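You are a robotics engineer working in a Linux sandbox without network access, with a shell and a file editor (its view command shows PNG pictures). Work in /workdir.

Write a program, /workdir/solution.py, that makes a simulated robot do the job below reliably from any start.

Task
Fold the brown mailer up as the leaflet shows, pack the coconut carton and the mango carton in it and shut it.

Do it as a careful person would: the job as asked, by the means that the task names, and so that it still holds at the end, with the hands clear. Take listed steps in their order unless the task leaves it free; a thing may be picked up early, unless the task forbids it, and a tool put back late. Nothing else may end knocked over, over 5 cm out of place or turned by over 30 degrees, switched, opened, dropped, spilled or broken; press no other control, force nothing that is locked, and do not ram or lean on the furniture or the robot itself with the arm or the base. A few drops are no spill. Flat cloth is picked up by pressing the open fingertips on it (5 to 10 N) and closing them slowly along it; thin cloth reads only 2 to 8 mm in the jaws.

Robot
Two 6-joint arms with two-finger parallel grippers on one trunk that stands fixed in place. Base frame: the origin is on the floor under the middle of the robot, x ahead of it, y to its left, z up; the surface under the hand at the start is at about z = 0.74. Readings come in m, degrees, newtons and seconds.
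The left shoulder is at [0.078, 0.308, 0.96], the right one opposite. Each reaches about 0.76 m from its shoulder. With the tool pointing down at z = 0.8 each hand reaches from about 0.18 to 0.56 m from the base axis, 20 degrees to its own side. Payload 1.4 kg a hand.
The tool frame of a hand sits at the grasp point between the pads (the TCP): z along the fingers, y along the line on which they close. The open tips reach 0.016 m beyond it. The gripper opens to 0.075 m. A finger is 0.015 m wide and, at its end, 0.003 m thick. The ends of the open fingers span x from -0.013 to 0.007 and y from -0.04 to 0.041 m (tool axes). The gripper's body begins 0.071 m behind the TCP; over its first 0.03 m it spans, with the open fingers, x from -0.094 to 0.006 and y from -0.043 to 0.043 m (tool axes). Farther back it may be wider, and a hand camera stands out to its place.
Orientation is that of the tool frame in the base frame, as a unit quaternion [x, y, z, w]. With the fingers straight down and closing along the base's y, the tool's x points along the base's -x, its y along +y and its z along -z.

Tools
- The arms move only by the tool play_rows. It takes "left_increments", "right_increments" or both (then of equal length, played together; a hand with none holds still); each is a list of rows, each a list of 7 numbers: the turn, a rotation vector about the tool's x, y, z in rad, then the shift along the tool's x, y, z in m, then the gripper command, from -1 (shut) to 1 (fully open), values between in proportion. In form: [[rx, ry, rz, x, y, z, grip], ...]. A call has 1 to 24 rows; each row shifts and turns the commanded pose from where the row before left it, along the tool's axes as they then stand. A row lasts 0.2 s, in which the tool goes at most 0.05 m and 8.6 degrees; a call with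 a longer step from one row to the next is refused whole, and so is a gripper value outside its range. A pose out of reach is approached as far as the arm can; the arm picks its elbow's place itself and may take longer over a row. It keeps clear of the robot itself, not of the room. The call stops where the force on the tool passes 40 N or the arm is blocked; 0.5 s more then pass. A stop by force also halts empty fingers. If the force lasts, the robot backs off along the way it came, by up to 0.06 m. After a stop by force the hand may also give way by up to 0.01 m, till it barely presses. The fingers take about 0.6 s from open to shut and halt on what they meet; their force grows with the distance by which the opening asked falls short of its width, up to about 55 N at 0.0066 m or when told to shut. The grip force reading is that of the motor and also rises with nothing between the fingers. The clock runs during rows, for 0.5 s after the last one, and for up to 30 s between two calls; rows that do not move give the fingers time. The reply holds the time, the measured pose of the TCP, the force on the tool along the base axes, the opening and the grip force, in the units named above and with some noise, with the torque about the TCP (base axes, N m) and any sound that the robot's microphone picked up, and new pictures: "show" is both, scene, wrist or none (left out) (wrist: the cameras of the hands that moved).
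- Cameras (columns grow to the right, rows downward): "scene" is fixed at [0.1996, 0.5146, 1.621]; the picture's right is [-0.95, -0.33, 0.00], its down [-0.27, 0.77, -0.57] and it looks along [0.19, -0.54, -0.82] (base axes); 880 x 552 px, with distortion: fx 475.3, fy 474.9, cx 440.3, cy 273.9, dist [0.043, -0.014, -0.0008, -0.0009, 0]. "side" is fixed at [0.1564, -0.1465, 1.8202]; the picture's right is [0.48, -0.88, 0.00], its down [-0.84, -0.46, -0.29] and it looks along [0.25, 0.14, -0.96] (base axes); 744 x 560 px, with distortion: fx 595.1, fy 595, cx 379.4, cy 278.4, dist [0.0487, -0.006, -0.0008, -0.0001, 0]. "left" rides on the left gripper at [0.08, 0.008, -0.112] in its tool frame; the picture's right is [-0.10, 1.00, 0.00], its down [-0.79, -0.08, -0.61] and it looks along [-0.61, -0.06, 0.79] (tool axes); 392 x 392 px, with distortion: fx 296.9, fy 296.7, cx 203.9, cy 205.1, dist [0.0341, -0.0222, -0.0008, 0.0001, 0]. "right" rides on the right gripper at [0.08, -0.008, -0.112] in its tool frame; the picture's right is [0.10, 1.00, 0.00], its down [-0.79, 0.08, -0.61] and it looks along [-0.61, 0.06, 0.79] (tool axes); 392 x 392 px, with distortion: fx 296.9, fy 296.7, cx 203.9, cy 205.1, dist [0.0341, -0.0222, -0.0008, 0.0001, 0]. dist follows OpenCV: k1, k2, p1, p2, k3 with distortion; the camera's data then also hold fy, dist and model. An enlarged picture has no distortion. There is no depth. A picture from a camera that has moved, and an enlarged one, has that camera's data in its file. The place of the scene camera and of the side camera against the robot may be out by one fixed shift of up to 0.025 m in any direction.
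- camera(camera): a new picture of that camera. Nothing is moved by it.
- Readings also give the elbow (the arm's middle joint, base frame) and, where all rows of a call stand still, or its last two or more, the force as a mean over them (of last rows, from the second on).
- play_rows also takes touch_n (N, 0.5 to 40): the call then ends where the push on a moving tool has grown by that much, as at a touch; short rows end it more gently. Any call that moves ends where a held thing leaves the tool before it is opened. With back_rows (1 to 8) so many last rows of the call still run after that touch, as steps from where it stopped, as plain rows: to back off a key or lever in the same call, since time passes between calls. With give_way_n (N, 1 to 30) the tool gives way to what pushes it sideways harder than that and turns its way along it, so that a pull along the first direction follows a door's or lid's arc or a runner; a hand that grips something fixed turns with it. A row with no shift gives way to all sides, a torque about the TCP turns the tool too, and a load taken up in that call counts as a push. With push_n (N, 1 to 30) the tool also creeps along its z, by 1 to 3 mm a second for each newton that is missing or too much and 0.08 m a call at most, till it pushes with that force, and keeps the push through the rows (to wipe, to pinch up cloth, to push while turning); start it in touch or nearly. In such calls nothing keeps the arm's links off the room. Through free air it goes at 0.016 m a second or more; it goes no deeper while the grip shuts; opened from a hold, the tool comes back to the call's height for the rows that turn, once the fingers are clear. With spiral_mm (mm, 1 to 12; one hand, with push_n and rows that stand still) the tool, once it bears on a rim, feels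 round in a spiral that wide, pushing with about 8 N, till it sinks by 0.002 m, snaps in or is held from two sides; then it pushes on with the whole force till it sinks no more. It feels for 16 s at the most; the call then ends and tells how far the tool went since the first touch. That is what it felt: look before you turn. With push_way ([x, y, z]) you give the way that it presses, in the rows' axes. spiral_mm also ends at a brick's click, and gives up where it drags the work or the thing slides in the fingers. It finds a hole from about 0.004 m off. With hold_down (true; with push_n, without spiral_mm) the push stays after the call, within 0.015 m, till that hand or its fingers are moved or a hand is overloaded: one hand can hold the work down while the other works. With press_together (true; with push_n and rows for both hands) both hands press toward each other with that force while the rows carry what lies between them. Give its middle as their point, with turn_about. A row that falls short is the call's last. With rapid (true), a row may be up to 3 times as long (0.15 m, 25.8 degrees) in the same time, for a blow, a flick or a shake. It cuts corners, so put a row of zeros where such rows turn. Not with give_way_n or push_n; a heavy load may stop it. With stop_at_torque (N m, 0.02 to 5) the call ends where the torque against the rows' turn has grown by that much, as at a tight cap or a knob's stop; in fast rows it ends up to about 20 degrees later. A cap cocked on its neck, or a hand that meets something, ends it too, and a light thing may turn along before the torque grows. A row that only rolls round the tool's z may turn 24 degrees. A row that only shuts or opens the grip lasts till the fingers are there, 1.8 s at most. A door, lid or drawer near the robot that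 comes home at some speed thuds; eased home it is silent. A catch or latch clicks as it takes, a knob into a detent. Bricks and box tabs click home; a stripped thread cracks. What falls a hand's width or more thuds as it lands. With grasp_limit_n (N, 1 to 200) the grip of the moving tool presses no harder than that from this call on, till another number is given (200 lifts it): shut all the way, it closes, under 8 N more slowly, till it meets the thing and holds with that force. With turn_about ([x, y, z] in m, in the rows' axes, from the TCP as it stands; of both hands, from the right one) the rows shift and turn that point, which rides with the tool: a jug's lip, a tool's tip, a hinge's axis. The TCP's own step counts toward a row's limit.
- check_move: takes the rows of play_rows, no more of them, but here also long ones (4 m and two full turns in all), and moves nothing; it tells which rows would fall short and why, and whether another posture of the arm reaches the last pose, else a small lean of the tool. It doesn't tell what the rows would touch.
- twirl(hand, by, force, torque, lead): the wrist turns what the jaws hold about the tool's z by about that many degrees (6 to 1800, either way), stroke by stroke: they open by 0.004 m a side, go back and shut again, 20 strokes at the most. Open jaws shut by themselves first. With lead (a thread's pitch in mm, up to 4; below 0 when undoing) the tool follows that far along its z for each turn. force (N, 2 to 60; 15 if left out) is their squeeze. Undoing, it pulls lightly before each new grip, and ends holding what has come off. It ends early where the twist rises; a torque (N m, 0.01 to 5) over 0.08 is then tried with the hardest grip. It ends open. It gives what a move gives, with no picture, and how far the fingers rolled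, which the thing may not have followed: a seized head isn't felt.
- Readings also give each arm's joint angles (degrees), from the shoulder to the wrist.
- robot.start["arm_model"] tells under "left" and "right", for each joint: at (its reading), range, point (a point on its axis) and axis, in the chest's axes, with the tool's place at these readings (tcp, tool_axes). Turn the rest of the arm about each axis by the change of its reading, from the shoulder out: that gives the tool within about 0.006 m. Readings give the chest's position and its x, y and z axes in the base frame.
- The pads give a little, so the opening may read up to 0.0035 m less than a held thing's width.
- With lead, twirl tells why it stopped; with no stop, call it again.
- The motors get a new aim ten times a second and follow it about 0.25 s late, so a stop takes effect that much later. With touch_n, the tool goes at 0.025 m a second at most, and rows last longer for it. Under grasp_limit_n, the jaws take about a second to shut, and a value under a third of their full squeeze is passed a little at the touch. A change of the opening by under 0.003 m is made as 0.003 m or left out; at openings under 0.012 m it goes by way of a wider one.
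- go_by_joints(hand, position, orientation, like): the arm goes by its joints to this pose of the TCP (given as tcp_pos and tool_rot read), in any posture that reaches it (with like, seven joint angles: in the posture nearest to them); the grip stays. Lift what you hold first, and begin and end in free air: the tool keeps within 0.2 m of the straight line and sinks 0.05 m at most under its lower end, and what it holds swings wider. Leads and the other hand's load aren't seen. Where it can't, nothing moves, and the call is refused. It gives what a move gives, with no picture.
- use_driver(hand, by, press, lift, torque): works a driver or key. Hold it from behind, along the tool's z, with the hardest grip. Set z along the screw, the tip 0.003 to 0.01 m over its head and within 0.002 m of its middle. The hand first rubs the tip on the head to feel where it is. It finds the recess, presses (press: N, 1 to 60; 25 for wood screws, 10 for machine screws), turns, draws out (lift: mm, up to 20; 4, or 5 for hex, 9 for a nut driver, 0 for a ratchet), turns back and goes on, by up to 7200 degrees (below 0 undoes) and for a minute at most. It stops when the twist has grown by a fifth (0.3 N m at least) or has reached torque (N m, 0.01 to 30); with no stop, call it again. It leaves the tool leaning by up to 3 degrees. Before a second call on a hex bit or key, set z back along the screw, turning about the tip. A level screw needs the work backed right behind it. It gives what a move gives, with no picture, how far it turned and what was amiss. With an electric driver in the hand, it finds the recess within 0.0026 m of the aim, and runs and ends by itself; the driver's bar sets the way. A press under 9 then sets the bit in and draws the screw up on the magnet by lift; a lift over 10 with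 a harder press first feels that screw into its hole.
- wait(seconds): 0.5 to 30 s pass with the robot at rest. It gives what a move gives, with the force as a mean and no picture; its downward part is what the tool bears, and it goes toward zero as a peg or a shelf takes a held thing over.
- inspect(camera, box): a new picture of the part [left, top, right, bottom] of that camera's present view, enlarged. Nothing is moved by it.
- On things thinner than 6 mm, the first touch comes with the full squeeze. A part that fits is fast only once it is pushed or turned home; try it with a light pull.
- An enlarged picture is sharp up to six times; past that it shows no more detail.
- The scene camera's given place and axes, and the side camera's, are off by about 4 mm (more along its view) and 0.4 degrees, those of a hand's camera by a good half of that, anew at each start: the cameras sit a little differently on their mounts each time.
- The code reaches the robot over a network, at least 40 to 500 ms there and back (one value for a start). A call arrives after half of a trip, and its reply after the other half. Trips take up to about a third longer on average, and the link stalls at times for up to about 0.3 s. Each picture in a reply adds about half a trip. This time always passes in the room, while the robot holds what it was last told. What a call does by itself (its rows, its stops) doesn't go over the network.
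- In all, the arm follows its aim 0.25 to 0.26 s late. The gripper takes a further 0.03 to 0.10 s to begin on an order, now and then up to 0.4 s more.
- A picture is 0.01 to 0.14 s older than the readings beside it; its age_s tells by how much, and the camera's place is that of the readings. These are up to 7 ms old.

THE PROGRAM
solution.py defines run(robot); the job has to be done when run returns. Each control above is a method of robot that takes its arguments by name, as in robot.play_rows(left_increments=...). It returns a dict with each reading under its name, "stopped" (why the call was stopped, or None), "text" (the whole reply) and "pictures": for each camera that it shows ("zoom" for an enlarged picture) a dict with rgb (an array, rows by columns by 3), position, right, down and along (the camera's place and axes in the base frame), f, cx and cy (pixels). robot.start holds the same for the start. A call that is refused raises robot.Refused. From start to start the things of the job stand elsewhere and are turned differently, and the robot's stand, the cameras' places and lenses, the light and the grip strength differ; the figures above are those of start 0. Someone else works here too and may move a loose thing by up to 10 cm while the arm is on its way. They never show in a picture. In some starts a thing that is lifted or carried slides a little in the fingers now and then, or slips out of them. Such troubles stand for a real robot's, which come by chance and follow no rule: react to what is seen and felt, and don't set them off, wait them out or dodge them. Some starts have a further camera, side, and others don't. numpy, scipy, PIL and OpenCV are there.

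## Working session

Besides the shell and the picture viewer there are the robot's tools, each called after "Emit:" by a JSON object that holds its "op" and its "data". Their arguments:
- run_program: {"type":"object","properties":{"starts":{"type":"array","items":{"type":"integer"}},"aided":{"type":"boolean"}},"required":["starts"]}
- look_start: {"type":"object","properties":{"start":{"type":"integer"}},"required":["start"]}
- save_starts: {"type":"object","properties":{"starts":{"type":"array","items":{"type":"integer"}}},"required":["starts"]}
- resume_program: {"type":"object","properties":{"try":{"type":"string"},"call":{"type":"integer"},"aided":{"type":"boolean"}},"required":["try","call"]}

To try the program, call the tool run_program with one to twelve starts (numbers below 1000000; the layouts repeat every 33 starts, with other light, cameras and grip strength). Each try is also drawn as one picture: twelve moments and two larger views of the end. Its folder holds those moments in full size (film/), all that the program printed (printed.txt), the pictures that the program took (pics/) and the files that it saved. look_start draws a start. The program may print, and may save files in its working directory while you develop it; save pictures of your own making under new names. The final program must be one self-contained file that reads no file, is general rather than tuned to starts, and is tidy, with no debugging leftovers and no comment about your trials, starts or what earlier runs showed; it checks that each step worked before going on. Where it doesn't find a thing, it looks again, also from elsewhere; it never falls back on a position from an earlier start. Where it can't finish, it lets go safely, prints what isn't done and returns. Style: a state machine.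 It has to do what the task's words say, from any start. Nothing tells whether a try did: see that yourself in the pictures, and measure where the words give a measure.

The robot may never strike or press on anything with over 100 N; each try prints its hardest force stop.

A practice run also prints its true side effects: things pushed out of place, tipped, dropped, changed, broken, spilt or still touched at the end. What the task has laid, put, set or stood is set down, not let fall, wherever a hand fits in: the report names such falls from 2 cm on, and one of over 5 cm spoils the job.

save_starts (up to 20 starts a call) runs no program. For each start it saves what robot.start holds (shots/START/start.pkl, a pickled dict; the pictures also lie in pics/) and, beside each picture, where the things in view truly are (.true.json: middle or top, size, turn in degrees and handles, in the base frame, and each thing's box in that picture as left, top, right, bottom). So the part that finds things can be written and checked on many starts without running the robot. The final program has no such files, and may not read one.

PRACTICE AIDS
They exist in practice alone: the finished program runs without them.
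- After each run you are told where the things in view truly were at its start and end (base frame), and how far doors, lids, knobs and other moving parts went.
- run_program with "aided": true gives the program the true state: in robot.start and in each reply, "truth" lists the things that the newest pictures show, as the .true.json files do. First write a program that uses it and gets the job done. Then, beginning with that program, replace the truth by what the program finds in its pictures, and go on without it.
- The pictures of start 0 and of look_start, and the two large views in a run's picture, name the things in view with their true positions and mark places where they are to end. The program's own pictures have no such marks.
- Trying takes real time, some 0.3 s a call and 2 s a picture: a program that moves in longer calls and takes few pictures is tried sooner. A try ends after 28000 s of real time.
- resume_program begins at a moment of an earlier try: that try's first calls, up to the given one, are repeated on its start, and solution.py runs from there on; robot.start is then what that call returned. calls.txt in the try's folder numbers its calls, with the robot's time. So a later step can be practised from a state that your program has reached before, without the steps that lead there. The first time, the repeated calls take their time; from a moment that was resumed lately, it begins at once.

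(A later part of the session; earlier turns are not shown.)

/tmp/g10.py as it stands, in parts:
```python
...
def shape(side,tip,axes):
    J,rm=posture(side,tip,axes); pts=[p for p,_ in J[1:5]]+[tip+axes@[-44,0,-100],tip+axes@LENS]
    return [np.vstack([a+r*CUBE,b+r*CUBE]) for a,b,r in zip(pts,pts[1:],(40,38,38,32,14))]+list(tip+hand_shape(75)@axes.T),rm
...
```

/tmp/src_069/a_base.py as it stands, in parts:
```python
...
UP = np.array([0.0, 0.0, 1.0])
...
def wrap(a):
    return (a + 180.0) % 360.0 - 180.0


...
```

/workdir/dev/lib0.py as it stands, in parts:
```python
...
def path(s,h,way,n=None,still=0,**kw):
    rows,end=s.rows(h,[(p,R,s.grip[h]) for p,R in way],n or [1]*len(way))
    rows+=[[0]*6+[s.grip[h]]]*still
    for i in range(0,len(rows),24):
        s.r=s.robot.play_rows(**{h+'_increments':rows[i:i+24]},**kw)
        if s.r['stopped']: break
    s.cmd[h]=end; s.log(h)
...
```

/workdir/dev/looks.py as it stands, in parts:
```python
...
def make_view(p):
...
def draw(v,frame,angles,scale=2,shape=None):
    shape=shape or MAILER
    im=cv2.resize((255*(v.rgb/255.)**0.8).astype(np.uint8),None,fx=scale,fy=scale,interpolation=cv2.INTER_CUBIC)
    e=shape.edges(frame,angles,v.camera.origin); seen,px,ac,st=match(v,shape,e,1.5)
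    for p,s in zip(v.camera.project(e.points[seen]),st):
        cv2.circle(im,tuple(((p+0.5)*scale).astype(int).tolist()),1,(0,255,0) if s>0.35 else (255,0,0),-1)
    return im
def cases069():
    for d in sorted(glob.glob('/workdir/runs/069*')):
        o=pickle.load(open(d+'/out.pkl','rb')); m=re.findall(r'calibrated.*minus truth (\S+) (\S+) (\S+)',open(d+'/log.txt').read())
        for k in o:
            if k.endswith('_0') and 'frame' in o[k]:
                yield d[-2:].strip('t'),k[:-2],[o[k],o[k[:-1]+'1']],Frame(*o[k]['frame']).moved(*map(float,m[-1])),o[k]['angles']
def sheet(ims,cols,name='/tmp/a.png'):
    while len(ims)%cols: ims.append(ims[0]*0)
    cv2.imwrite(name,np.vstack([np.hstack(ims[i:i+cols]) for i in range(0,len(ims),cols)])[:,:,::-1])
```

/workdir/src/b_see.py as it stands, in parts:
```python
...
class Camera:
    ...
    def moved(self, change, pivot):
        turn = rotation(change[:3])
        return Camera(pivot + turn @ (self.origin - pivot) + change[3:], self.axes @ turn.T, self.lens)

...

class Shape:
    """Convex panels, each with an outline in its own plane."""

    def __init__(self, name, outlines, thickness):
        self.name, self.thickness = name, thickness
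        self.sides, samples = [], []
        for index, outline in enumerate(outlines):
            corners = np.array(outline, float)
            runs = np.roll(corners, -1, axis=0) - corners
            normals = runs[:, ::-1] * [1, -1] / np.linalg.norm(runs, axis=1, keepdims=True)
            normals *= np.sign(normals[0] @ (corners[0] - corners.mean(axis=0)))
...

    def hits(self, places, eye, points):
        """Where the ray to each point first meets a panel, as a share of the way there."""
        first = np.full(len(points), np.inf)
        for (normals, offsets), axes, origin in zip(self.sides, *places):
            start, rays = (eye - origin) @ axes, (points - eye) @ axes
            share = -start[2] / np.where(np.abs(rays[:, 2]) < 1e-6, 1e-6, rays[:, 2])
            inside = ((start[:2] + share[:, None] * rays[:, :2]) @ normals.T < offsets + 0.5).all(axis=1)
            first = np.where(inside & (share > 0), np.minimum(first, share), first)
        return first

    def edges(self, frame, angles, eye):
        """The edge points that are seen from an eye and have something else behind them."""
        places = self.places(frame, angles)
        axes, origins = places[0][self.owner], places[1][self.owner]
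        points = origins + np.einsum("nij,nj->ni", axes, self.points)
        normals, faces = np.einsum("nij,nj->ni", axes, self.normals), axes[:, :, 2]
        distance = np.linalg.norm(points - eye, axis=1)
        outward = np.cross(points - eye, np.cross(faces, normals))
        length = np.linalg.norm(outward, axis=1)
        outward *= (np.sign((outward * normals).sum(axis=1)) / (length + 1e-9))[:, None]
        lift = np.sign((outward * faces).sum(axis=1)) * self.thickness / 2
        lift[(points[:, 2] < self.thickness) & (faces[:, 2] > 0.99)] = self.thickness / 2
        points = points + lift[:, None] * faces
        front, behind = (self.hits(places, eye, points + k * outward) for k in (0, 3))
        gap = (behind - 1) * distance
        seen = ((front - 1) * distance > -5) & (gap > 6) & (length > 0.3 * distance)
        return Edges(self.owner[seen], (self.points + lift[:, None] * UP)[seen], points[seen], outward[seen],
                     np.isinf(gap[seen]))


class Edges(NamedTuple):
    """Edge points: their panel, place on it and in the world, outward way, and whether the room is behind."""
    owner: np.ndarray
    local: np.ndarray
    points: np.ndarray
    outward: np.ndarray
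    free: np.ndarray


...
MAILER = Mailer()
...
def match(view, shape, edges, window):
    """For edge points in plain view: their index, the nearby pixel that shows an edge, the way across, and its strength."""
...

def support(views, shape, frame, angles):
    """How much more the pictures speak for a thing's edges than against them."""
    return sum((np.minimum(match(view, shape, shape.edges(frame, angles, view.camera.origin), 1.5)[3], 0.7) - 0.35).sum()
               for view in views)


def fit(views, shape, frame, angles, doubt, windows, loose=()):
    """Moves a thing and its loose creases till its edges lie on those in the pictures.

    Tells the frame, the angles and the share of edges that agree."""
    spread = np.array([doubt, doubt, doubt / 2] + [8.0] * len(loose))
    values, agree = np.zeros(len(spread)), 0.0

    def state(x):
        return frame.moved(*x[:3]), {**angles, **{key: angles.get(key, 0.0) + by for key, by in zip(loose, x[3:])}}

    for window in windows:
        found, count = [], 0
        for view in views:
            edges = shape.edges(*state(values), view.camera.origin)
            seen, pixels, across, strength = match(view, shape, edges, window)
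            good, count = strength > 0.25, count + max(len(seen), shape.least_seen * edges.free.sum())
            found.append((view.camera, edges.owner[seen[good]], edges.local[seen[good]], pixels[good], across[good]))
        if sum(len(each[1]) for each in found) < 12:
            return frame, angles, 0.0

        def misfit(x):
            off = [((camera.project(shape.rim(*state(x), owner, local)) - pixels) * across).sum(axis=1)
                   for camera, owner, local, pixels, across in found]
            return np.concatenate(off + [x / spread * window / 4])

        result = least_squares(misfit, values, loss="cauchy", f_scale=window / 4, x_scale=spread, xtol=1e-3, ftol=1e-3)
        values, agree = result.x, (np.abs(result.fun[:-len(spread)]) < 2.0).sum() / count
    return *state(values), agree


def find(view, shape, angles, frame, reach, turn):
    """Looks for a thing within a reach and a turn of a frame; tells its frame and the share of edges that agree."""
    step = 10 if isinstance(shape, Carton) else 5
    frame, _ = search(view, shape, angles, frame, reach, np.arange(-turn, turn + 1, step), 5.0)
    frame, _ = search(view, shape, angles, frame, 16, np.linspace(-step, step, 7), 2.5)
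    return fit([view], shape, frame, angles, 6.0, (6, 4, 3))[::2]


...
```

View /tmp/a.png

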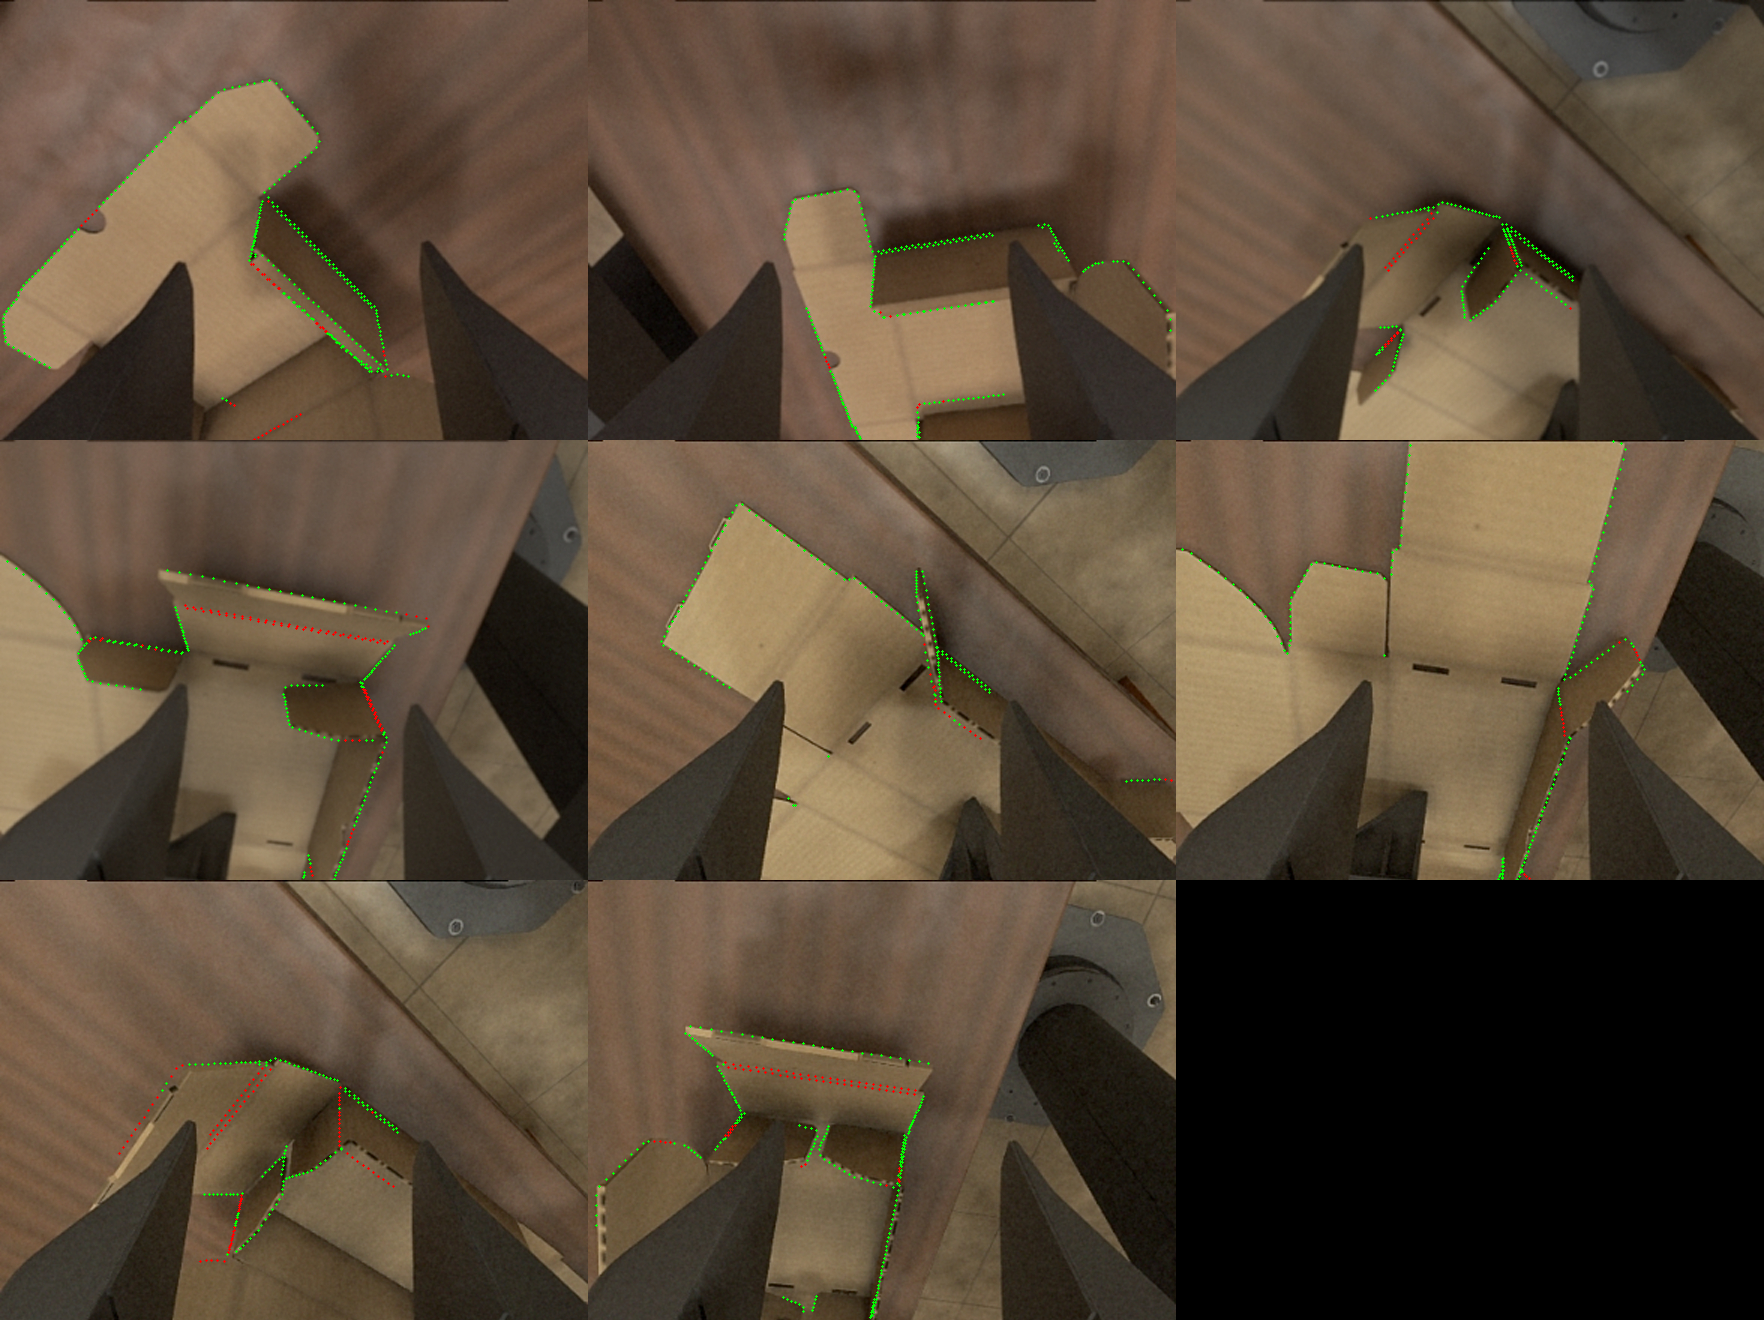

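```bash
cd /workdir; python - <<'E'
s=open('src/b_see.py').read()
s=s.replace('''        seen = ((front - 1) * distance > -5) & (gap > 6) & (length > 0.3 * distance)
''','''        facing = np.abs(((points - eye) * faces).sum(axis=1)) / distance
        seen = ((front - 1) * distance > -5) & (gap > 3 + 5 / np.maximum(facing, 0.1)) & (length > 0.3 * distance)
''')
s=s.replace('''def find(view, shape, angles, frame, reach, turn):''','''def read_mailer(views, frame, angles, moved):
    """The mailer's frame and angles, near those expected save for the creases just moved; and the share of edges that agree."""
    frame, angles, _ = fit(views, MAILER, frame, angles, 6.0, (12, 8, 5, 3))
    for key in list(moved) * 2:
        expected = angles.get(key, 0.0)
        angles = max(({**angles, key: angle} for angle in np.arange(*CREASE_RANGE[key[0]], 3.0)),
                     key=lambda each: support(views, MAILER, frame, each) - 0.03 * abs(each[key] - expected))
    return fit(views, MAILER, frame, angles, 4.0, (6, 4, 3, 3), [key for key in angles if key in moved or abs(angles[key]) > 5])


def find(view, shape, angles, frame, reach, turn):''')
s=s.replace('''

class Shape:''','''CREASE_RANGE = {"front": (0, 112), "back": (0, 112), "lid": (-45, 97), "tuck": (-12, 130), "outer": (0, 97), "rim": (0, 97),
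                "inner": (-12, 115), "front ear": (-60, 140), "back ear": (-15, 140), "wing": (-15, 130)}


class Shape:''',1)
open('src/b_see.py','w').write(s)
E
cat > /tmp/v2.py <<'E'
import sys,time; sys.path.insert(0,'/workdir/dev')
from looks import *
F,B=('front',0),('back',0)
EXP={'started':{F:15,('front ear',1):25},'flat':{F:9,('front ear',1):0},'wall':{F:87,('front ear',1):-10},'feR':{('front ear',1):90},'beR':{('back ear',1):90},
'stripR':{('outer',1):43,('inner',1):15},'swap':{('front ear',-1):-10},'feL':{('front ear',-1):90},'beL':{('back ear',-1):90},'back':{B:88},'nudged':{F:88},'stripL':{('outer',-1):43,('inner',-1):15},'tuck':{('tuck',0):60},'wing1':{('wing',1):88},'wing-1':{('wing',-1):88},'low':{('lid',0):70}}
rng=np.random.default_rng(0)
for s,label,ps,frame,ang in cases069():
    if label not in EXP or (len(sys.argv)>1 and s not in sys.argv[1:]): continue
    vs=[make_view(p) for p in ps]
    t=time.time(); a0={k:v+(rng.normal()*3 if abs(v)>5 else 0) for k,v in ang.items()}; a0.update(EXP[label])
    f,a,ag=read_mailer(vs,frame.moved(*rng.normal(size=3)*[3,3,1.5]),a0,EXP[label]); t=time.time()-t
    print(s,label,np.round([f.x-frame.x,f.y-frame.y,wrap(f.yaw-frame.yaw)],1),round(ag,2),' '.join(f'{k[0]}:{ang.get(k,0):.0f}{a[k]-ang.get(k,0):+.0f}' for k in EXP[label]),'| other',' '.join(f'{k[0]}{k[1]}{a[k]-ang[k]:+.0f}' for k in ang if k not in EXP[label] and abs(a[k]-ang[k])>4 and k[0]!='rim'),'%.1fs'%t)
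E
(python /tmp/v2.py 6 30 10 > /tmp/o1 & python /tmp/v2.py 28 13 19 > /tmp/o2; wait); cat /tmp/o1 /tmp/o2
```

```text
10 started [ 1.6 -0.7  0.4] 0.97 front:16+0 front ear:0+28 | other  1.8s
10 flat [ 1.2 -1.3  0.4] 0.9 front:11-1 front ear:0+13 | other  1.8s
10 wall [-0.  -1.2  0.7] 0.77 front:93+17 front ear:-37+35 | other front ear-1-24 1.9s
10 feR [ 1.8 -0.8  0.1] 0.9 front ear:52+4 | other front0-7 front ear-1-12 1.2s
10 beR [ 0.6 -0.6  0.7] 0.85 back ear:88-1 | other front ear-1-7 1.0s
10 stripR [ 0.5 -1.2  0.5] 0.8 outer:41-0 inner:11-0 | other front0-4 1.5s
10 swap [0.9 3.6 0.7] 0.79 front ear:-37-1 | other outer1-4 inner1+4 1.3s
10 feL [0.9 3.8 0.9] 0.84 front ear:-22-5 | other  1.2s
30 started [ 0.5 -2.8  0.3] 0.89 front:16-1 front ear:0+29 | other  1.8s
30 flat [-0.1 -2.   0.4] 0.94 front:7-3 front ear:0+12 | other  1.8s
30 wall [ 1.3 -2.5  0.1] 0.76 front:84+21 front ear:-3+2 | other front ear-1+5 1.8s
30 feR [ 1.9 -1.2 -0. ] 0.77 front ear:99-0 | other  1.2s
30 beR [ 0.1 -0.8  0.7] 0.85 back ear:88-2 | other  1.0s
30 stripR [-0.3 -1.2  0.6] 0.78 outer:42+1 inner:1-1 | other front ear-1-4 1.4s
30 swap [2.  1.7 0.7] 0.64 front ear:-8+5 | other  1.2s
30 feL [1.4 1.9 0.6] 0.73 front ear:100-4 | other  1.2s
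30 beL [0.9 0.4 0.7] 0.81 back ear:89-2 | other front ear-1-6 front ear1+4 1.0s
30 back [ 0.4 -1.5  0.2] 0.81 back:82+1 | other front ear-1+5 0.8s
30 nudged [-0.6 -4.6  1. ] 0.45 front:85+14 | other front ear-1+21 front ear1+10 1.0s
6 started [ 1.4 -2.1  0.1] 0.95 front:16+1 front ear:0+27 | other  1.8s
6 flat [ 1.8 -2.5 -0.1] 0.86 front:10-4 front ear:0+14 | other  1.8s
6 wall [ 2.1 -2.6  0.1] 0.74 front:93+17 front ear:-35+33 | other  1.9s
6 feR [ 1.4 -2.3  0.2] 0.74 front ear:85-1 | other front ear-1-5 1.2s
6 beR [ 0.8 -1.6  0.3] 0.82 back ear:88-1 | other  1.0s
6 stripR [ 1.8 -2.7 -0.2] 0.79 outer:42-0 inner:16+1 | other front ear-1-5 1.4s
6 swap [ 0.7 -0.6  0.2] 0.66 front ear:-35+4 | other back ear1-7 1.2s
6 feL [1.1 2.5 0.3] 0.73 front ear:89-3 | other back ear1-28 1.2s
6 beL [0.9 1.2 0.3] 0.86 back ear:90-1 | other front ear1-5 1.0s
6 back [ 1.  -0.6  0.6] 0.79 back:85-0 | other back ear1-4 0.8s
6 nudged [ 1.2 -1.6  0.7] 0.68 front:92+3 | other front ear-1-8 0.9s
13 started [ 1.5 -0.3  0.1] 0.87 front:13-2 front ear:0+29 | other  1.8s
13 flat [ 1.3 -1.7  0.1] 0.8 front:9-2 front ear:0+17 | other  1.8s
13 wall [ 2.3 -2.3 -0.2] 0.71 front:88+22 front ear:-8+7 | other front ear-1-13 1.9s
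13 feR [ 4.  -1.3 -0.4] 0.75 front ear:87+1 | other front ear-1-5 1.2s
13 beR [ 4.1 -1.3 -0.4] 0.78 back ear:93+1 | other front ear-1+5 front ear1-4 1.0s
13 stripR [ 3.3 -1.  -0.3] 0.75 outer:0-2 inner:0+5 | other  1.4s
13 swap [1.8 2.2 0.5] 0.75 front ear:-16+0 | other front0-5 back ear1-4 1.3s
19 started [ 0.6 -2.4 -0.2] 0.84 front:16+1 front ear:0+28 | other  1.8s
19 flat [ 1.7 -1.2 -0.4] 0.79 front:11-1 front ear:0+13 | other  1.8s
19 wall [ 1.8 -2.7 -0.8] 0.73 front:87+22 front ear:-5+4 | other front ear-1+11 1.9s
19 feR [ 1.2 -2.6 -0.6] 0.77 front ear:96+3 | other  1.2s
19 beR [ 2.8 -1.4 -1. ] 0.88 back ear:0-4 | other front ear-1+5 1.1s
19 stripR [ 1.5 -2.8 -0.7] 0.79 outer:0-1 inner:0+2 | other  1.4s
19 swap [ 0.4  2.7 -0.3] 0.71 front ear:-14+0 | other  1.2s
19 feL [ 0.1  3.3 -0.5] 0.79 front ear:82-4 | other  1.2s
19 beL [ 0.2  3.1 -0.5] 0.81 back ear:1+2 | other  1.0s
19 back [ 0.3 -1.2 -0.6] 0.9 back:-0+2 | other  0.8s
19 nudged [ 1.3 -4.2 -0.6] 0.78 front:88+1 | other front ear-1-5 front ear1+4 0.8s
28 started [-1.3  0.1  0.6] 0.85 front:0-3 front ear:0+2 | other  1.8s
28 flat [-1.2 -0.4  0.5] 0.88 front:0-3 front ear:0-1 | other  1.8s
28 wall [-0.1 -1.   0.2] 0.98 front:0-2 front ear:0+0 | other  1.8s
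28 feR [-0.8  0.1  0.8] 0.83 front ear:0-4 | other  1.2s
28 beR [-0.4 -0.3  0.7] 0.9 back ear:90-1 | other  0.9s
28 stripR [-0.2 -0.5  0.6] 0.83 outer:46+0 inner:11-2 | other  1.3s
28 swap [-0.2 -1.1 -0. ] 0.8 front ear:0+1 | other back ear1-15 outer1-4 1.2s
28 feL [0.2 0.4 0.1] 0.88 front ear:0-2 | other  1.2s
28 beL [0.2 1.  0.4] 0.92 back ear:88-1 | other back ear1-8 outer1+5 1.0s
28 back [-0.3  0.3  0.2] 0.84 back:87+1 | other  0.8s
28 nudged [-1.5  1.5  0.4] 0.78 front:1-6 | other outer1-5 0.9s
28 stripL [0.3 1.4 0.6] 0.82 outer:0+46 inner:13-2 | other back ear-1+11 inner1-61 1.6s
28 wing-1 [-1.4  1.3 -0. ] 0.72 wing:1-10 | other back ear-1-6 outer1-4 1.1s
28 wing1 [-0.4 -0.2  0.1] 0.68 wing:2-0 | other back ear1+13 inner-1-6 1.1s
28 tuck [ 0.3 -0.2  0.4] 0.75 tuck:-1+61 | other outer-1+6 back ear1+15 outer1+6 inner1-47 inner-1-5 1.0s
28 low [-0.8  1.   0.6] 0.74 lid:43-1 | other outer-1-4 back ear1-5 outer1+5 inner1-42 1.1s
```

```bash
cd /workdir; cat > /tmp/v3.py <<'E'
import sys,time; sys.path.insert(0,'/workdir/dev')
from looks import *
ims=[]
for s,label,ps,frame,ang in cases069():
    if (s,label) in (('6','wall'),('30','nudged')):
        vs=[make_view(p) for p in ps]
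        f,a,ag=fit(vs,MAILER,frame,ang,5,(6,4,3))
        print([(k,round(support(vs[:1],MAILER,f,{**a,('front',0):k})),round(support(vs[1:],MAILER,f,{**a,('front',0):k}))) for k in range(78,113,3)])
        for k in (a['front',0],109 if s=='6' else 99):
            ims+=[draw(v,f,{**a,('front',0):k},2.4)[120:720,440:] for v in vs]
sheet(ims,4)
E
python /tmp/v3.py
```

```text
[(78, 35, 21), (81, 39, 26), (84, 36, 38), (87, 28, 41), (90, 25, 38), (93, 24, 30), (96, 22, 36), (99, 20, 53), (102, 19, 38), (105, 20, 36), (108, 22, 36), (111, 22, 36)]
[(78, 34, 31), (81, 34, 33), (84, 37, 33), (87, 46, 35), (90, 51, 44), (93, 46, 51), (96, 33, 50), (99, 29, 36), (102, 28, 32), (105, 27, 39), (108, 26, 67), (111, 26, 59)]
```

View /tmp/a.png

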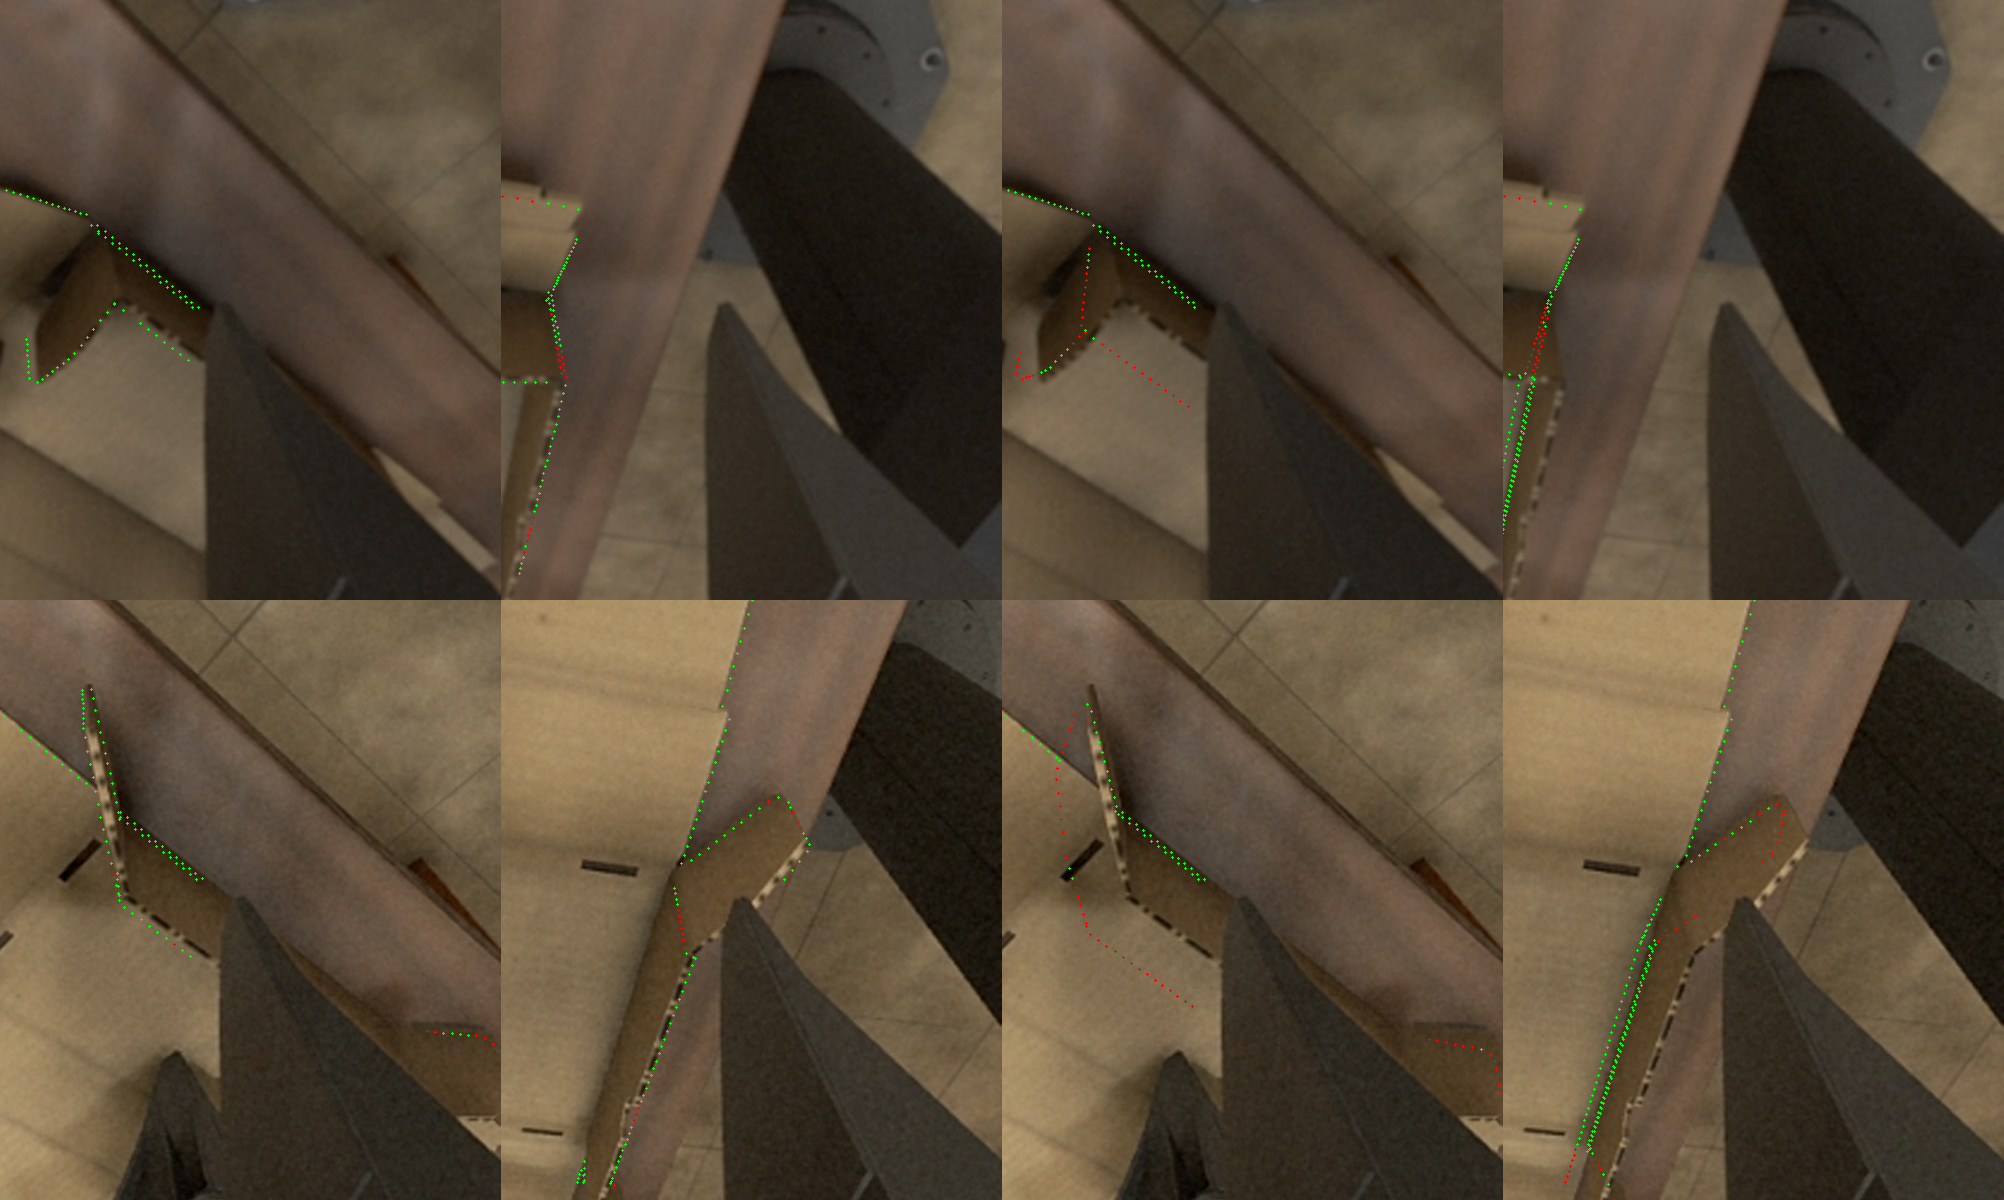

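```bash
cd /workdir; python - <<'E'
s=open('src/b_see.py').read()
a=s.index('    def hits(self, places, eye, points):'); b=s.index('class Edges(NamedTuple):')
s=s[:a]+'''    def hits(self, places, eye, points):
        """Where the ray to each point first meets a panel, as a share of the way there; and which panel."""
        shares = np.full((len(self.sides), len(points)), np.inf)
        for index, ((normals, offsets), axes, origin) in enumerate(zip(self.sides, *places)):
            start, rays = (eye - origin) @ axes, (points - eye) @ axes
            share = -start[2] / np.where(np.abs(rays[:, 2]) < 1e-6, 1e-6, rays[:, 2])
            inside = ((start[:2] + share[:, None] * rays[:, :2]) @ normals.T < offsets + 0.5).all(axis=1) & (share > 0)
            shares[index, inside] = share[inside]
        return shares.min(axis=0), shares.argmin(axis=0)

    def edges(self, frame, angles, eye):
        """The edge points seen from an eye that have something else behind them, or lie at the foot of a wall."""
        places = self.places(frame, angles)
        axes, origins = places[0][self.owner], places[1][self.owner]
        points = origins + np.einsum("nij,nj->ni", axes, self.points)
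        normals, faces = np.einsum("nij,nj->ni", axes, self.normals), axes[:, :, 2]
        distance = np.linalg.norm(points - eye, axis=1)
        facing = ((eye - points) * faces).sum(axis=1) / distance
        outward = np.cross(points - eye, np.cross(faces, normals))
        length = np.linalg.norm(outward, axis=1)
        outward *= (np.sign((outward * normals).sum(axis=1)) / (length + 1e-9))[:, None]
        lift = np.sign((outward * faces).sum(axis=1)) * self.thickness / 2
        lift[(points[:, 2] < self.thickness) & (faces[:, 2] > 0.99)] = self.thickness / 2
        front, _ = self.hits(places, eye, points + lift[:, None] * faces)
        behind, other = self.hits(places, eye, points + lift[:, None] * faces + 3 * outward)
        gap = (behind - 1) * distance
        apart = gap > 3 + 5 / np.maximum(np.abs(facing), 0.1)
        foot = ~apart & (np.abs(places[0][other, 2, 2]) > np.abs(faces[:, 2]) + 0.5) & (np.abs(facing) > 0.1)
        local = self.points + np.where(foot[:, None], (np.sign(facing)[:, None] * UP - self.normals) * self.thickness / 2,
                                       lift[:, None] * UP)
        seen = ((front - 1) * distance > -5) & (apart | foot) & (length > 0.3 * distance)
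        return Edges(self.owner[seen], local[seen], (origins + np.einsum("nij,nj->ni", axes, local))[seen], outward[seen],
                     np.isinf(gap[seen]))


'''+s[b:]
a=s.index('def support(views'); b=s.index('def fit(views')
s=s[:a]+'''def support(views, shape, frame, angles):
    """How much more the pictures speak for a thing's edges than against them; each spot of a picture counts once."""
    total = 0.0
    for view in views:
        _, pixels, _, strength = match(view, shape, shape.edges(frame, angles, view.camera.origin), 1.5)
        crowd = cKDTree(pixels).query_ball_point(pixels, 6.0, return_length=True)
        total += (3 * (np.minimum(strength, 0.6) - 0.3) / np.maximum(crowd, 3)).sum()
    return total


'''+s[b:]
open('src/b_see.py','w').write(s)
E
sed -i 's/print(s,label,np.round/if label not in ("started","flat") or s in "6 30": print(s,label,np.round/' /tmp/v2.py
(python /tmp/v2.py 6 30 10 > /tmp/o1 & python /tmp/v2.py 28 13 19 > /tmp/o2; wait); cat /tmp/o1 /tmp/o2 | grep -E "wall|nudged|feR|feL|started|flat|back|swap"
```

```text
10 wall [ 1.8 -0.8  0.2] 0.77 front:93-2 front ear:-37-0 | other  2.1s
10 feR [ 1.7 -1.2  0.2] 0.87 front ear:52-1 | other front0-7 front ear-1-11 1.4s
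10 beR [ 1.1 -0.6  0.5] 0.85 back ear:88-0 | other  1.1s
10 swap [1.2 3.5 0.8] 0.78 front ear:-37-1 | other outer1-4 inner1+4 1.5s
10 feL [1.3 3.7 1. ] 0.82 front ear:-22-5 | other  1.4s
30 started [ 0.5 -2.8  0.3] 0.89 front:16-1 front ear:0+29 | other  2.0s
30 flat [-0.1 -2.   0.4] 0.95 front:7-3 front ear:0+12 | other  2.1s
30 wall [ 1.4 -2.4  0. ] 0.81 front:84+1 front ear:-3-1 | other front ear-1+5 2.0s
30 feR [ 1.3 -1.7  0.2] 0.76 front ear:99+1 | other  1.4s
30 beR [ 1.3 -0.8  0.3] 0.81 back ear:88-2 | other  1.1s
30 swap [2.5 1.5 0.9] 0.7 front ear:-8+5 | other front0-4 back ear1-7 1.4s
30 feL [2.  1.7 0.8] 0.75 front ear:100-5 | other back ear1-7 1.4s
30 beL [1.3 0.3 0.8] 0.78 back ear:89-1 | other front ear-1-7 front ear1+4 1.1s
30 back [ 1.7 -1.1 -0.3] 0.82 back:82+1 | other front ear-1+7 1.0s
30 nudged [ 0.6 -3.7  0.3] 0.57 front:85+2 | other  1.0s
6 started [ 1.4 -2.1  0.1] 0.95 front:16+1 front ear:0+27 | other  2.0s
6 flat [ 1.8 -2.5 -0.1] 0.86 front:10-4 front ear:0+14 | other  2.0s
6 wall [ 3.4 -2.4 -0.2] 0.78 front:93-3 front ear:-35-1 | other front ear-1-6 2.1s
6 feR [ 1.9 -2.1  0. ] 0.73 front ear:85-2 | other front ear-1-7 1.4s
6 beR [ 1.8 -1.6 -0. ] 0.78 back ear:88-0 | other front ear-1-12 1.2s
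6 swap [ 1.4 -0.7  0.5] 0.69 front ear:-35+4 | other back ear1-11 1.4s
6 feL [1.9 2.3 0.6] 0.7 front ear:89-5 | other back ear1-40 1.4s
6 beL [1.1 1.2 0.4] 0.8 back ear:90-1 | other front ear1-5 1.2s
6 back [ 0.8 -1.   0.7] 0.79 back:85-0 | other front ear-1+4 0.9s
6 nudged [-0.3 -1.8  1.1] 0.71 front:92+4 | other front ear-1+4 0.9s
13 wall [ 2.7 -2.2 -0.3] 0.79 front:88-0 front ear:-8-1 | other  2.2s
13 feR [ 3.4 -1.9 -0.2] 0.71 front ear:87-3 | other  1.4s
13 beR [ 3.  -1.6 -0.1] 0.79 back ear:93+1 | other front ear-1+12 1.1s
13 swap [2.1 2.3 0.5] 0.75 front ear:-16+1 | other  1.4s
19 wall [ 1.6 -2.9 -0.8] 0.85 front:87-0 front ear:-5-1 | other front ear-1+10 2.0s
19 feR [ 1.5 -2.5 -0.7] 0.78 front ear:96+3 | other front ear-1+12 1.4s
19 beR [ 2.2 -1.5 -0.8] 0.85 back ear:0-5 | other front ear-1+12 1.1s
19 swap [ 0.8  2.7 -0.2] 0.74 front ear:-14+0 | other  1.4s
19 feL [ 0.4  3.2 -0.4] 0.73 front ear:82-2 | other  1.3s
19 beL [ 0.4  3.1 -0.4] 0.75 back ear:1+2 | other  1.1s
19 back [ 0.7 -1.3 -0.8] 0.87 back:-0+0 | other front ear-1+16 0.9s
19 nudged [ 1.7 -4.1 -0.7] 0.76 front:88+0 | other front ear-1+14 0.8s
28 wall [-0.1 -1.   0.2] 0.98 front:0-2 front ear:0+0 | other  2.0s
28 feR [-0.8  0.1  0.8] 0.83 front ear:0-4 | other  1.3s
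28 beR [-0.4 -0.3  0.7] 0.89 back ear:90-1 | other  1.0s
28 swap [-0.2 -1.1 -0. ] 0.79 front ear:0+1 | other back ear1-5 1.3s
28 feL [0.2 0.5 0.1] 0.89 front ear:0-2 | other back ear1+13 1.3s
28 beL [0.2 1.  0.4] 0.91 back ear:88-1 | other back ear1+10 outer1+6 1.0s
28 back [-0.5  0.2  0.3] 0.85 back:87+1 | other  0.9s
28 nudged [-1.7  1.4  0.4] 0.78 front:1-7 | other back ear-1+6 outer1-5 0.9s
28 stripL [0.  1.5 0.5] 0.8 outer:0+46 inner:13-2 | other back ear-1-5 outer1+8 1.6s
28 wing-1 [-1.6  1.2 -0.1] 0.73 wing:1-10 | other back ear-1-5 1.1s
28 wing1 [-0.7 -0.2  0.2] 0.77 wing:2-1 | other back ear1+13 inner-1-13 1.1s
28 tuck [-0.4  0.3  0.5] 0.84 tuck:-1+61 | other back0+4 outer-1+7 back ear1+14 inner1-8 1.1s
28 low [-0.9  1.1  0.6] 0.74 lid:43-1 | other back ear1-5 outer1+5 inner1-40 1.2s
```

```bash
cd /workdir/runs; f(){ echo "=== $1"; awk -F'[# ]' -v a=$2 -v b=$3 '$2>=a && $2<=b' 069_start$1/full.txt | sed -E 's/\[[-0-9 /]+\]//' | cut -c1-150; }; f 28 155 180; f 6 183 222; grep -h calibrated 069_start1[039]/log.txt | tail -6
```

```text
=== 28
#155 370s l tip -84 51 104 |e -62 23 9 |F 0 1 1 |g 4   
#156 371s l tip -23 26 95 |e -1 -2 0 |F -0 -4 1 |g 0   
#157 373s l tip -23 28 12 |e -1 -0 -2 |F -0 -1 1 |g 0   
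#158 374s l tip -22 27 12 |e -0 -1 -2 |F 2 3 -2 |g 0   
#159 375s l tip -21 27 14 |e 1 -1 -0 |F 1 0 -2 |g 0   
#160 377s l tip -21 27 2 |e 1 -1 5 |F -2 -1 7 |g 0   
#161 379s l tip -24 28 1 |e -2 0 -1 |F 1 -2 13 |g 0   
#162 381s l tip -25 28 -1 |e -3 -0 -3 |F -1 -1 25 |g 0   
#163 386s r tip 134 -82 101 |e -0 1 0 |F -0 1 0 |g 32 |O -1 -1 22   
#164 387s r tip 133 -83 44 |e -0 -1 0 |F 1 0 1 |g 32 |O -1 -1 22   
#165 389s r tip 133 -80 15 |e -0 3 -0 |F -0 -1 2 |g 32 |O -1 -1 23   
#166 390s r tip 134 -84 15 |e 1 -1 -0 |F -1 3 -2 |g 32 |O -1 -1 23   
#167 391s r tip 131 -81 16 |e -2 2 1 |F 0 1 -1 |g 32 |O -1 -2 24   
#168 392s r tip 135 -85 14 |e 2 -2 -1 |F -0 -1 0 |g 32 |O -1 -1 23   
#169 394s r tip 134 -86 4 |e 1 -4 5 |F 5 2 26 |g 32 |O -1 -1 23   
#170 400s r tip 94 -83 31 |e 2 -0 -1 |F 1 0 -1 |g 32 |O -3 -1 23   
#171 401s r tip 94 -83 31 |e 2 -0 -1 |F -0 0 -1 |g 32 |O -1 -1 24   
#172 402s r tip 142 -84 22 |e 1 -2 -1 |F -1 2 -1 |g 32 |O -2 -2 24   
#173 404s r tip 141 -84 21 |e 3 -2 -1 |F 0 1 1 |g 32 |O -1 -1 23   
#174 405s r tip 137 -82 21 |e -1 1 -0 |F 1 -1 1 |g 32 |O -1 -1 24   
#175 407s r tip 137 -85 12 |e -1 -2 5 |F 14 2 23 |g 32 |O -2 -1 23   
#176 410s r tip 101 -82 41 |e -0 1 -1 |F 0 0 -1 |g 32 |O -2 -0 23   
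#177 412s r tip 105 -94 22 |e -1 1 0 |F -0 -1 1 |g 12 |O -1 -1 22   
#178 414s r tip 104 -94 22 |e -1 1 -0 |F -0 -2 1 |g 0 |O -2 -0 24   
#179 418s r tip 105 -74 39 |e -1 1 -1 |F -0 -2 0 |g 0 |O -2 -0 24   
#180 421s r tip 133 -74 69 |e -3 2 1 |F -1 0 -1 |g 24 |O -3 0 25   
=== 6
#183 442s l tip -25 27 -0 |e -3 -1 -3 |F -2 -2 25 |g 0   
#184 447s r tip 138 -84 103 |e 4 -2 2 |F -1 1 1 |g 32 |O -2 -2 24   
#185 448s r tip 136 -84 46 |e 3 -1 2 |F 0 -1 0 |g 32 |O -1 -0 23   
#186 449s r tip 134 -81 15 |e 1 1 -0 |F 1 -0 0 |g 32 |O -3 -1 23   
#187 450s r tip 133 -82 15 |e 0 1 -1 |F 1 1 -1 |g 32 |O -2 -1 23   
#188 452s r tip 133 -85 4 |e -0 -2 5 |F 4 1 20 |g 32 |O -2 -0 22   
#189 458s r tip 114 -87 28 |e 22 -5 -5 |F 9 1 1 |g 33 |O -3 -1 24   feR=27
#190 459s r tip 114 -87 28 |e 22 -5 -4 |F 7 1 1 |g 33 |O -4 -0 23   feR=28
#191 461s r tip 141 -83 23 |e -0 -0 0 |F -1 2 -1 |g 32 |O -4 -0 23   feR=10
#192 462s r tip 139 -83 21 |e 2 -1 -1 |F -0 -1 2 |g 32 |O -5 -0 23   feR=10
#193 463s r tip 138 -83 21 |e 0 -0 0 |F 0 -2 1 |g 32 |O -3 -2 24   feR=10
#194 465s r tip 136 -85 11 |e -2 -2 5 |F 9 -0 16 |g 32 |O -3 1 22   feR=10
#195 468s r tip 101 -82 42 |e -1 0 0 |F 1 -0 -2 |g 33 |O -2 -0 23   feR=50
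#196 470s r tip 106 -95 21 |e 0 -1 -1 |F 2 1 1 |g 12 |O -4 0 23   feR=44
#197 472s r tip 104 -95 22 |e -2 -0 0 |F 1 -1 3 |g 2 |O -2 1 23   feR=51
#198 476s r tip 105 -76 40 |e -1 -1 -1 |F -1 -4 3 |g 2 |O -3 -0 23   feR=52 front=36
#199 479s r tip 134 -73 68 |e -2 3 -0 |F 1 -0 -1 |g 24 |O -3 -1 24   feR=26 front=16
#200 480s r tip 134 -74 70 |e -1 2 -0 |F 0 -1 -0 |g 24 |O -3 0 23   feR=26 front=16
#201 483s r tip 135 -70 140 |e -5 -0 -0 |F 0 1 -1 |g 75 |O -2 -1 24   feR=26 front=16
#203 487s r tip 148 9 140 |e -2 -1 0 |F 1 -3 -1 |g 75 |O -2 -1 24   front=16
#205 491s r tip 118 -60 60 |e -1 0 0 |F -2 2 -2 |g 0 |O -2 -0 24   feR=26 front=16
#206 492s r tip 118 -61 34 |e -2 0 0 |F -0 0 2 |g 0 |O -1 -0 23   feR=26 front=16
#207 493s r tip 119 -61 33 |e -0 0 -0 |F -1 2 -1 |g 0 |O -2 0 24   feR=26 front=16
#208 498s r tip 129 -70 4 |e -3 0 3 |F 0 1 7 |g 0 |O -2 -0 24   front=4
#209 499s r tip 128 -67 67 |e -3 3 -0 |F -1 0 -1 |g 0 |O -4 0 23   feR=10 front=10
#210 502s r tip 138 -69 140 |e -2 1 0 |F -0 -0 -0 |g 75 |O -2 -1 22   feR=10 front=10
#212 505s r tip 149 10 140 |e -1 -0 -0 |F 1 -3 -1 |g 75 |O -2 0 23   front=10
#214 507s r tip 25 -104 93 |e 1 -2 3 |F -2 2 -1 |g 50 |O -3 -1 23   feR=10 front=10
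#215 509s r tip 24 -104 18 |e -0 -2 -2 |F 0 1 1 |g 50 |O -2 -0 23   feR=10 front=10
#216 510s r tip 24 -101 19 |e 0 2 -0 |F -1 -1 -2 |g 50 |O -3 -1 24   feR=10 front=10
#217 511s r tip 25 -102 11 |e 1 1 -0 |F 0 -1 2 |g 50 |O -2 0 24   feR=10 front=10
#218 513s r tip 23 -86 31 |e -1 -3 -2 |F 0 -7 -1 |g 50 |O -3 -1 22   feR=10 front=27
#219 516s r tip 25 -69 48 |e 1 -7 -6 |F 1 -7 1 |g 40 |O -4 -0 25   feR=10 front=53
#220 518s r tip 24 -32 57 |e -0 4 -1 |F 2 -6 3 |g 32 |O -4 -0 24   feR=10 front=99
#221 520s r tip 24 -6 45 |e -0 2 -2 |F 1 -4 4 |g 32 |O -3 1 23   front=133
#222 522s r tip 23 2 31 |e -1 -4 2 |F 8 -9 23 |g 32 |O -1 2 22   feL=-35 feR=-36 front=150
calibrated 11111111 belief 440 80 -127.6 minus truth -9.4 3.3 0.4 t=54
calibrated 10111111111111111111 belief 389 0 -91.6 minus truth -9.8 3.2 0.4 t=247
calibrated 11111111 belief 350 44 -162.0 minus truth -7.8 -1.5 -1.0 t=55
calibrated 11111111111111111111 belief 373 -7 -93.1 minus truth -7.7 -4.5 -1.1 t=285
calibrated 11111111 belief 553 174 147.5 minus truth 7.3 -14.4 -2.5 t=54
calibrated 10111111111011111111 belief 402 -11 -91.3 minus truth 2.2 -16.6 -2.3 t=365
```

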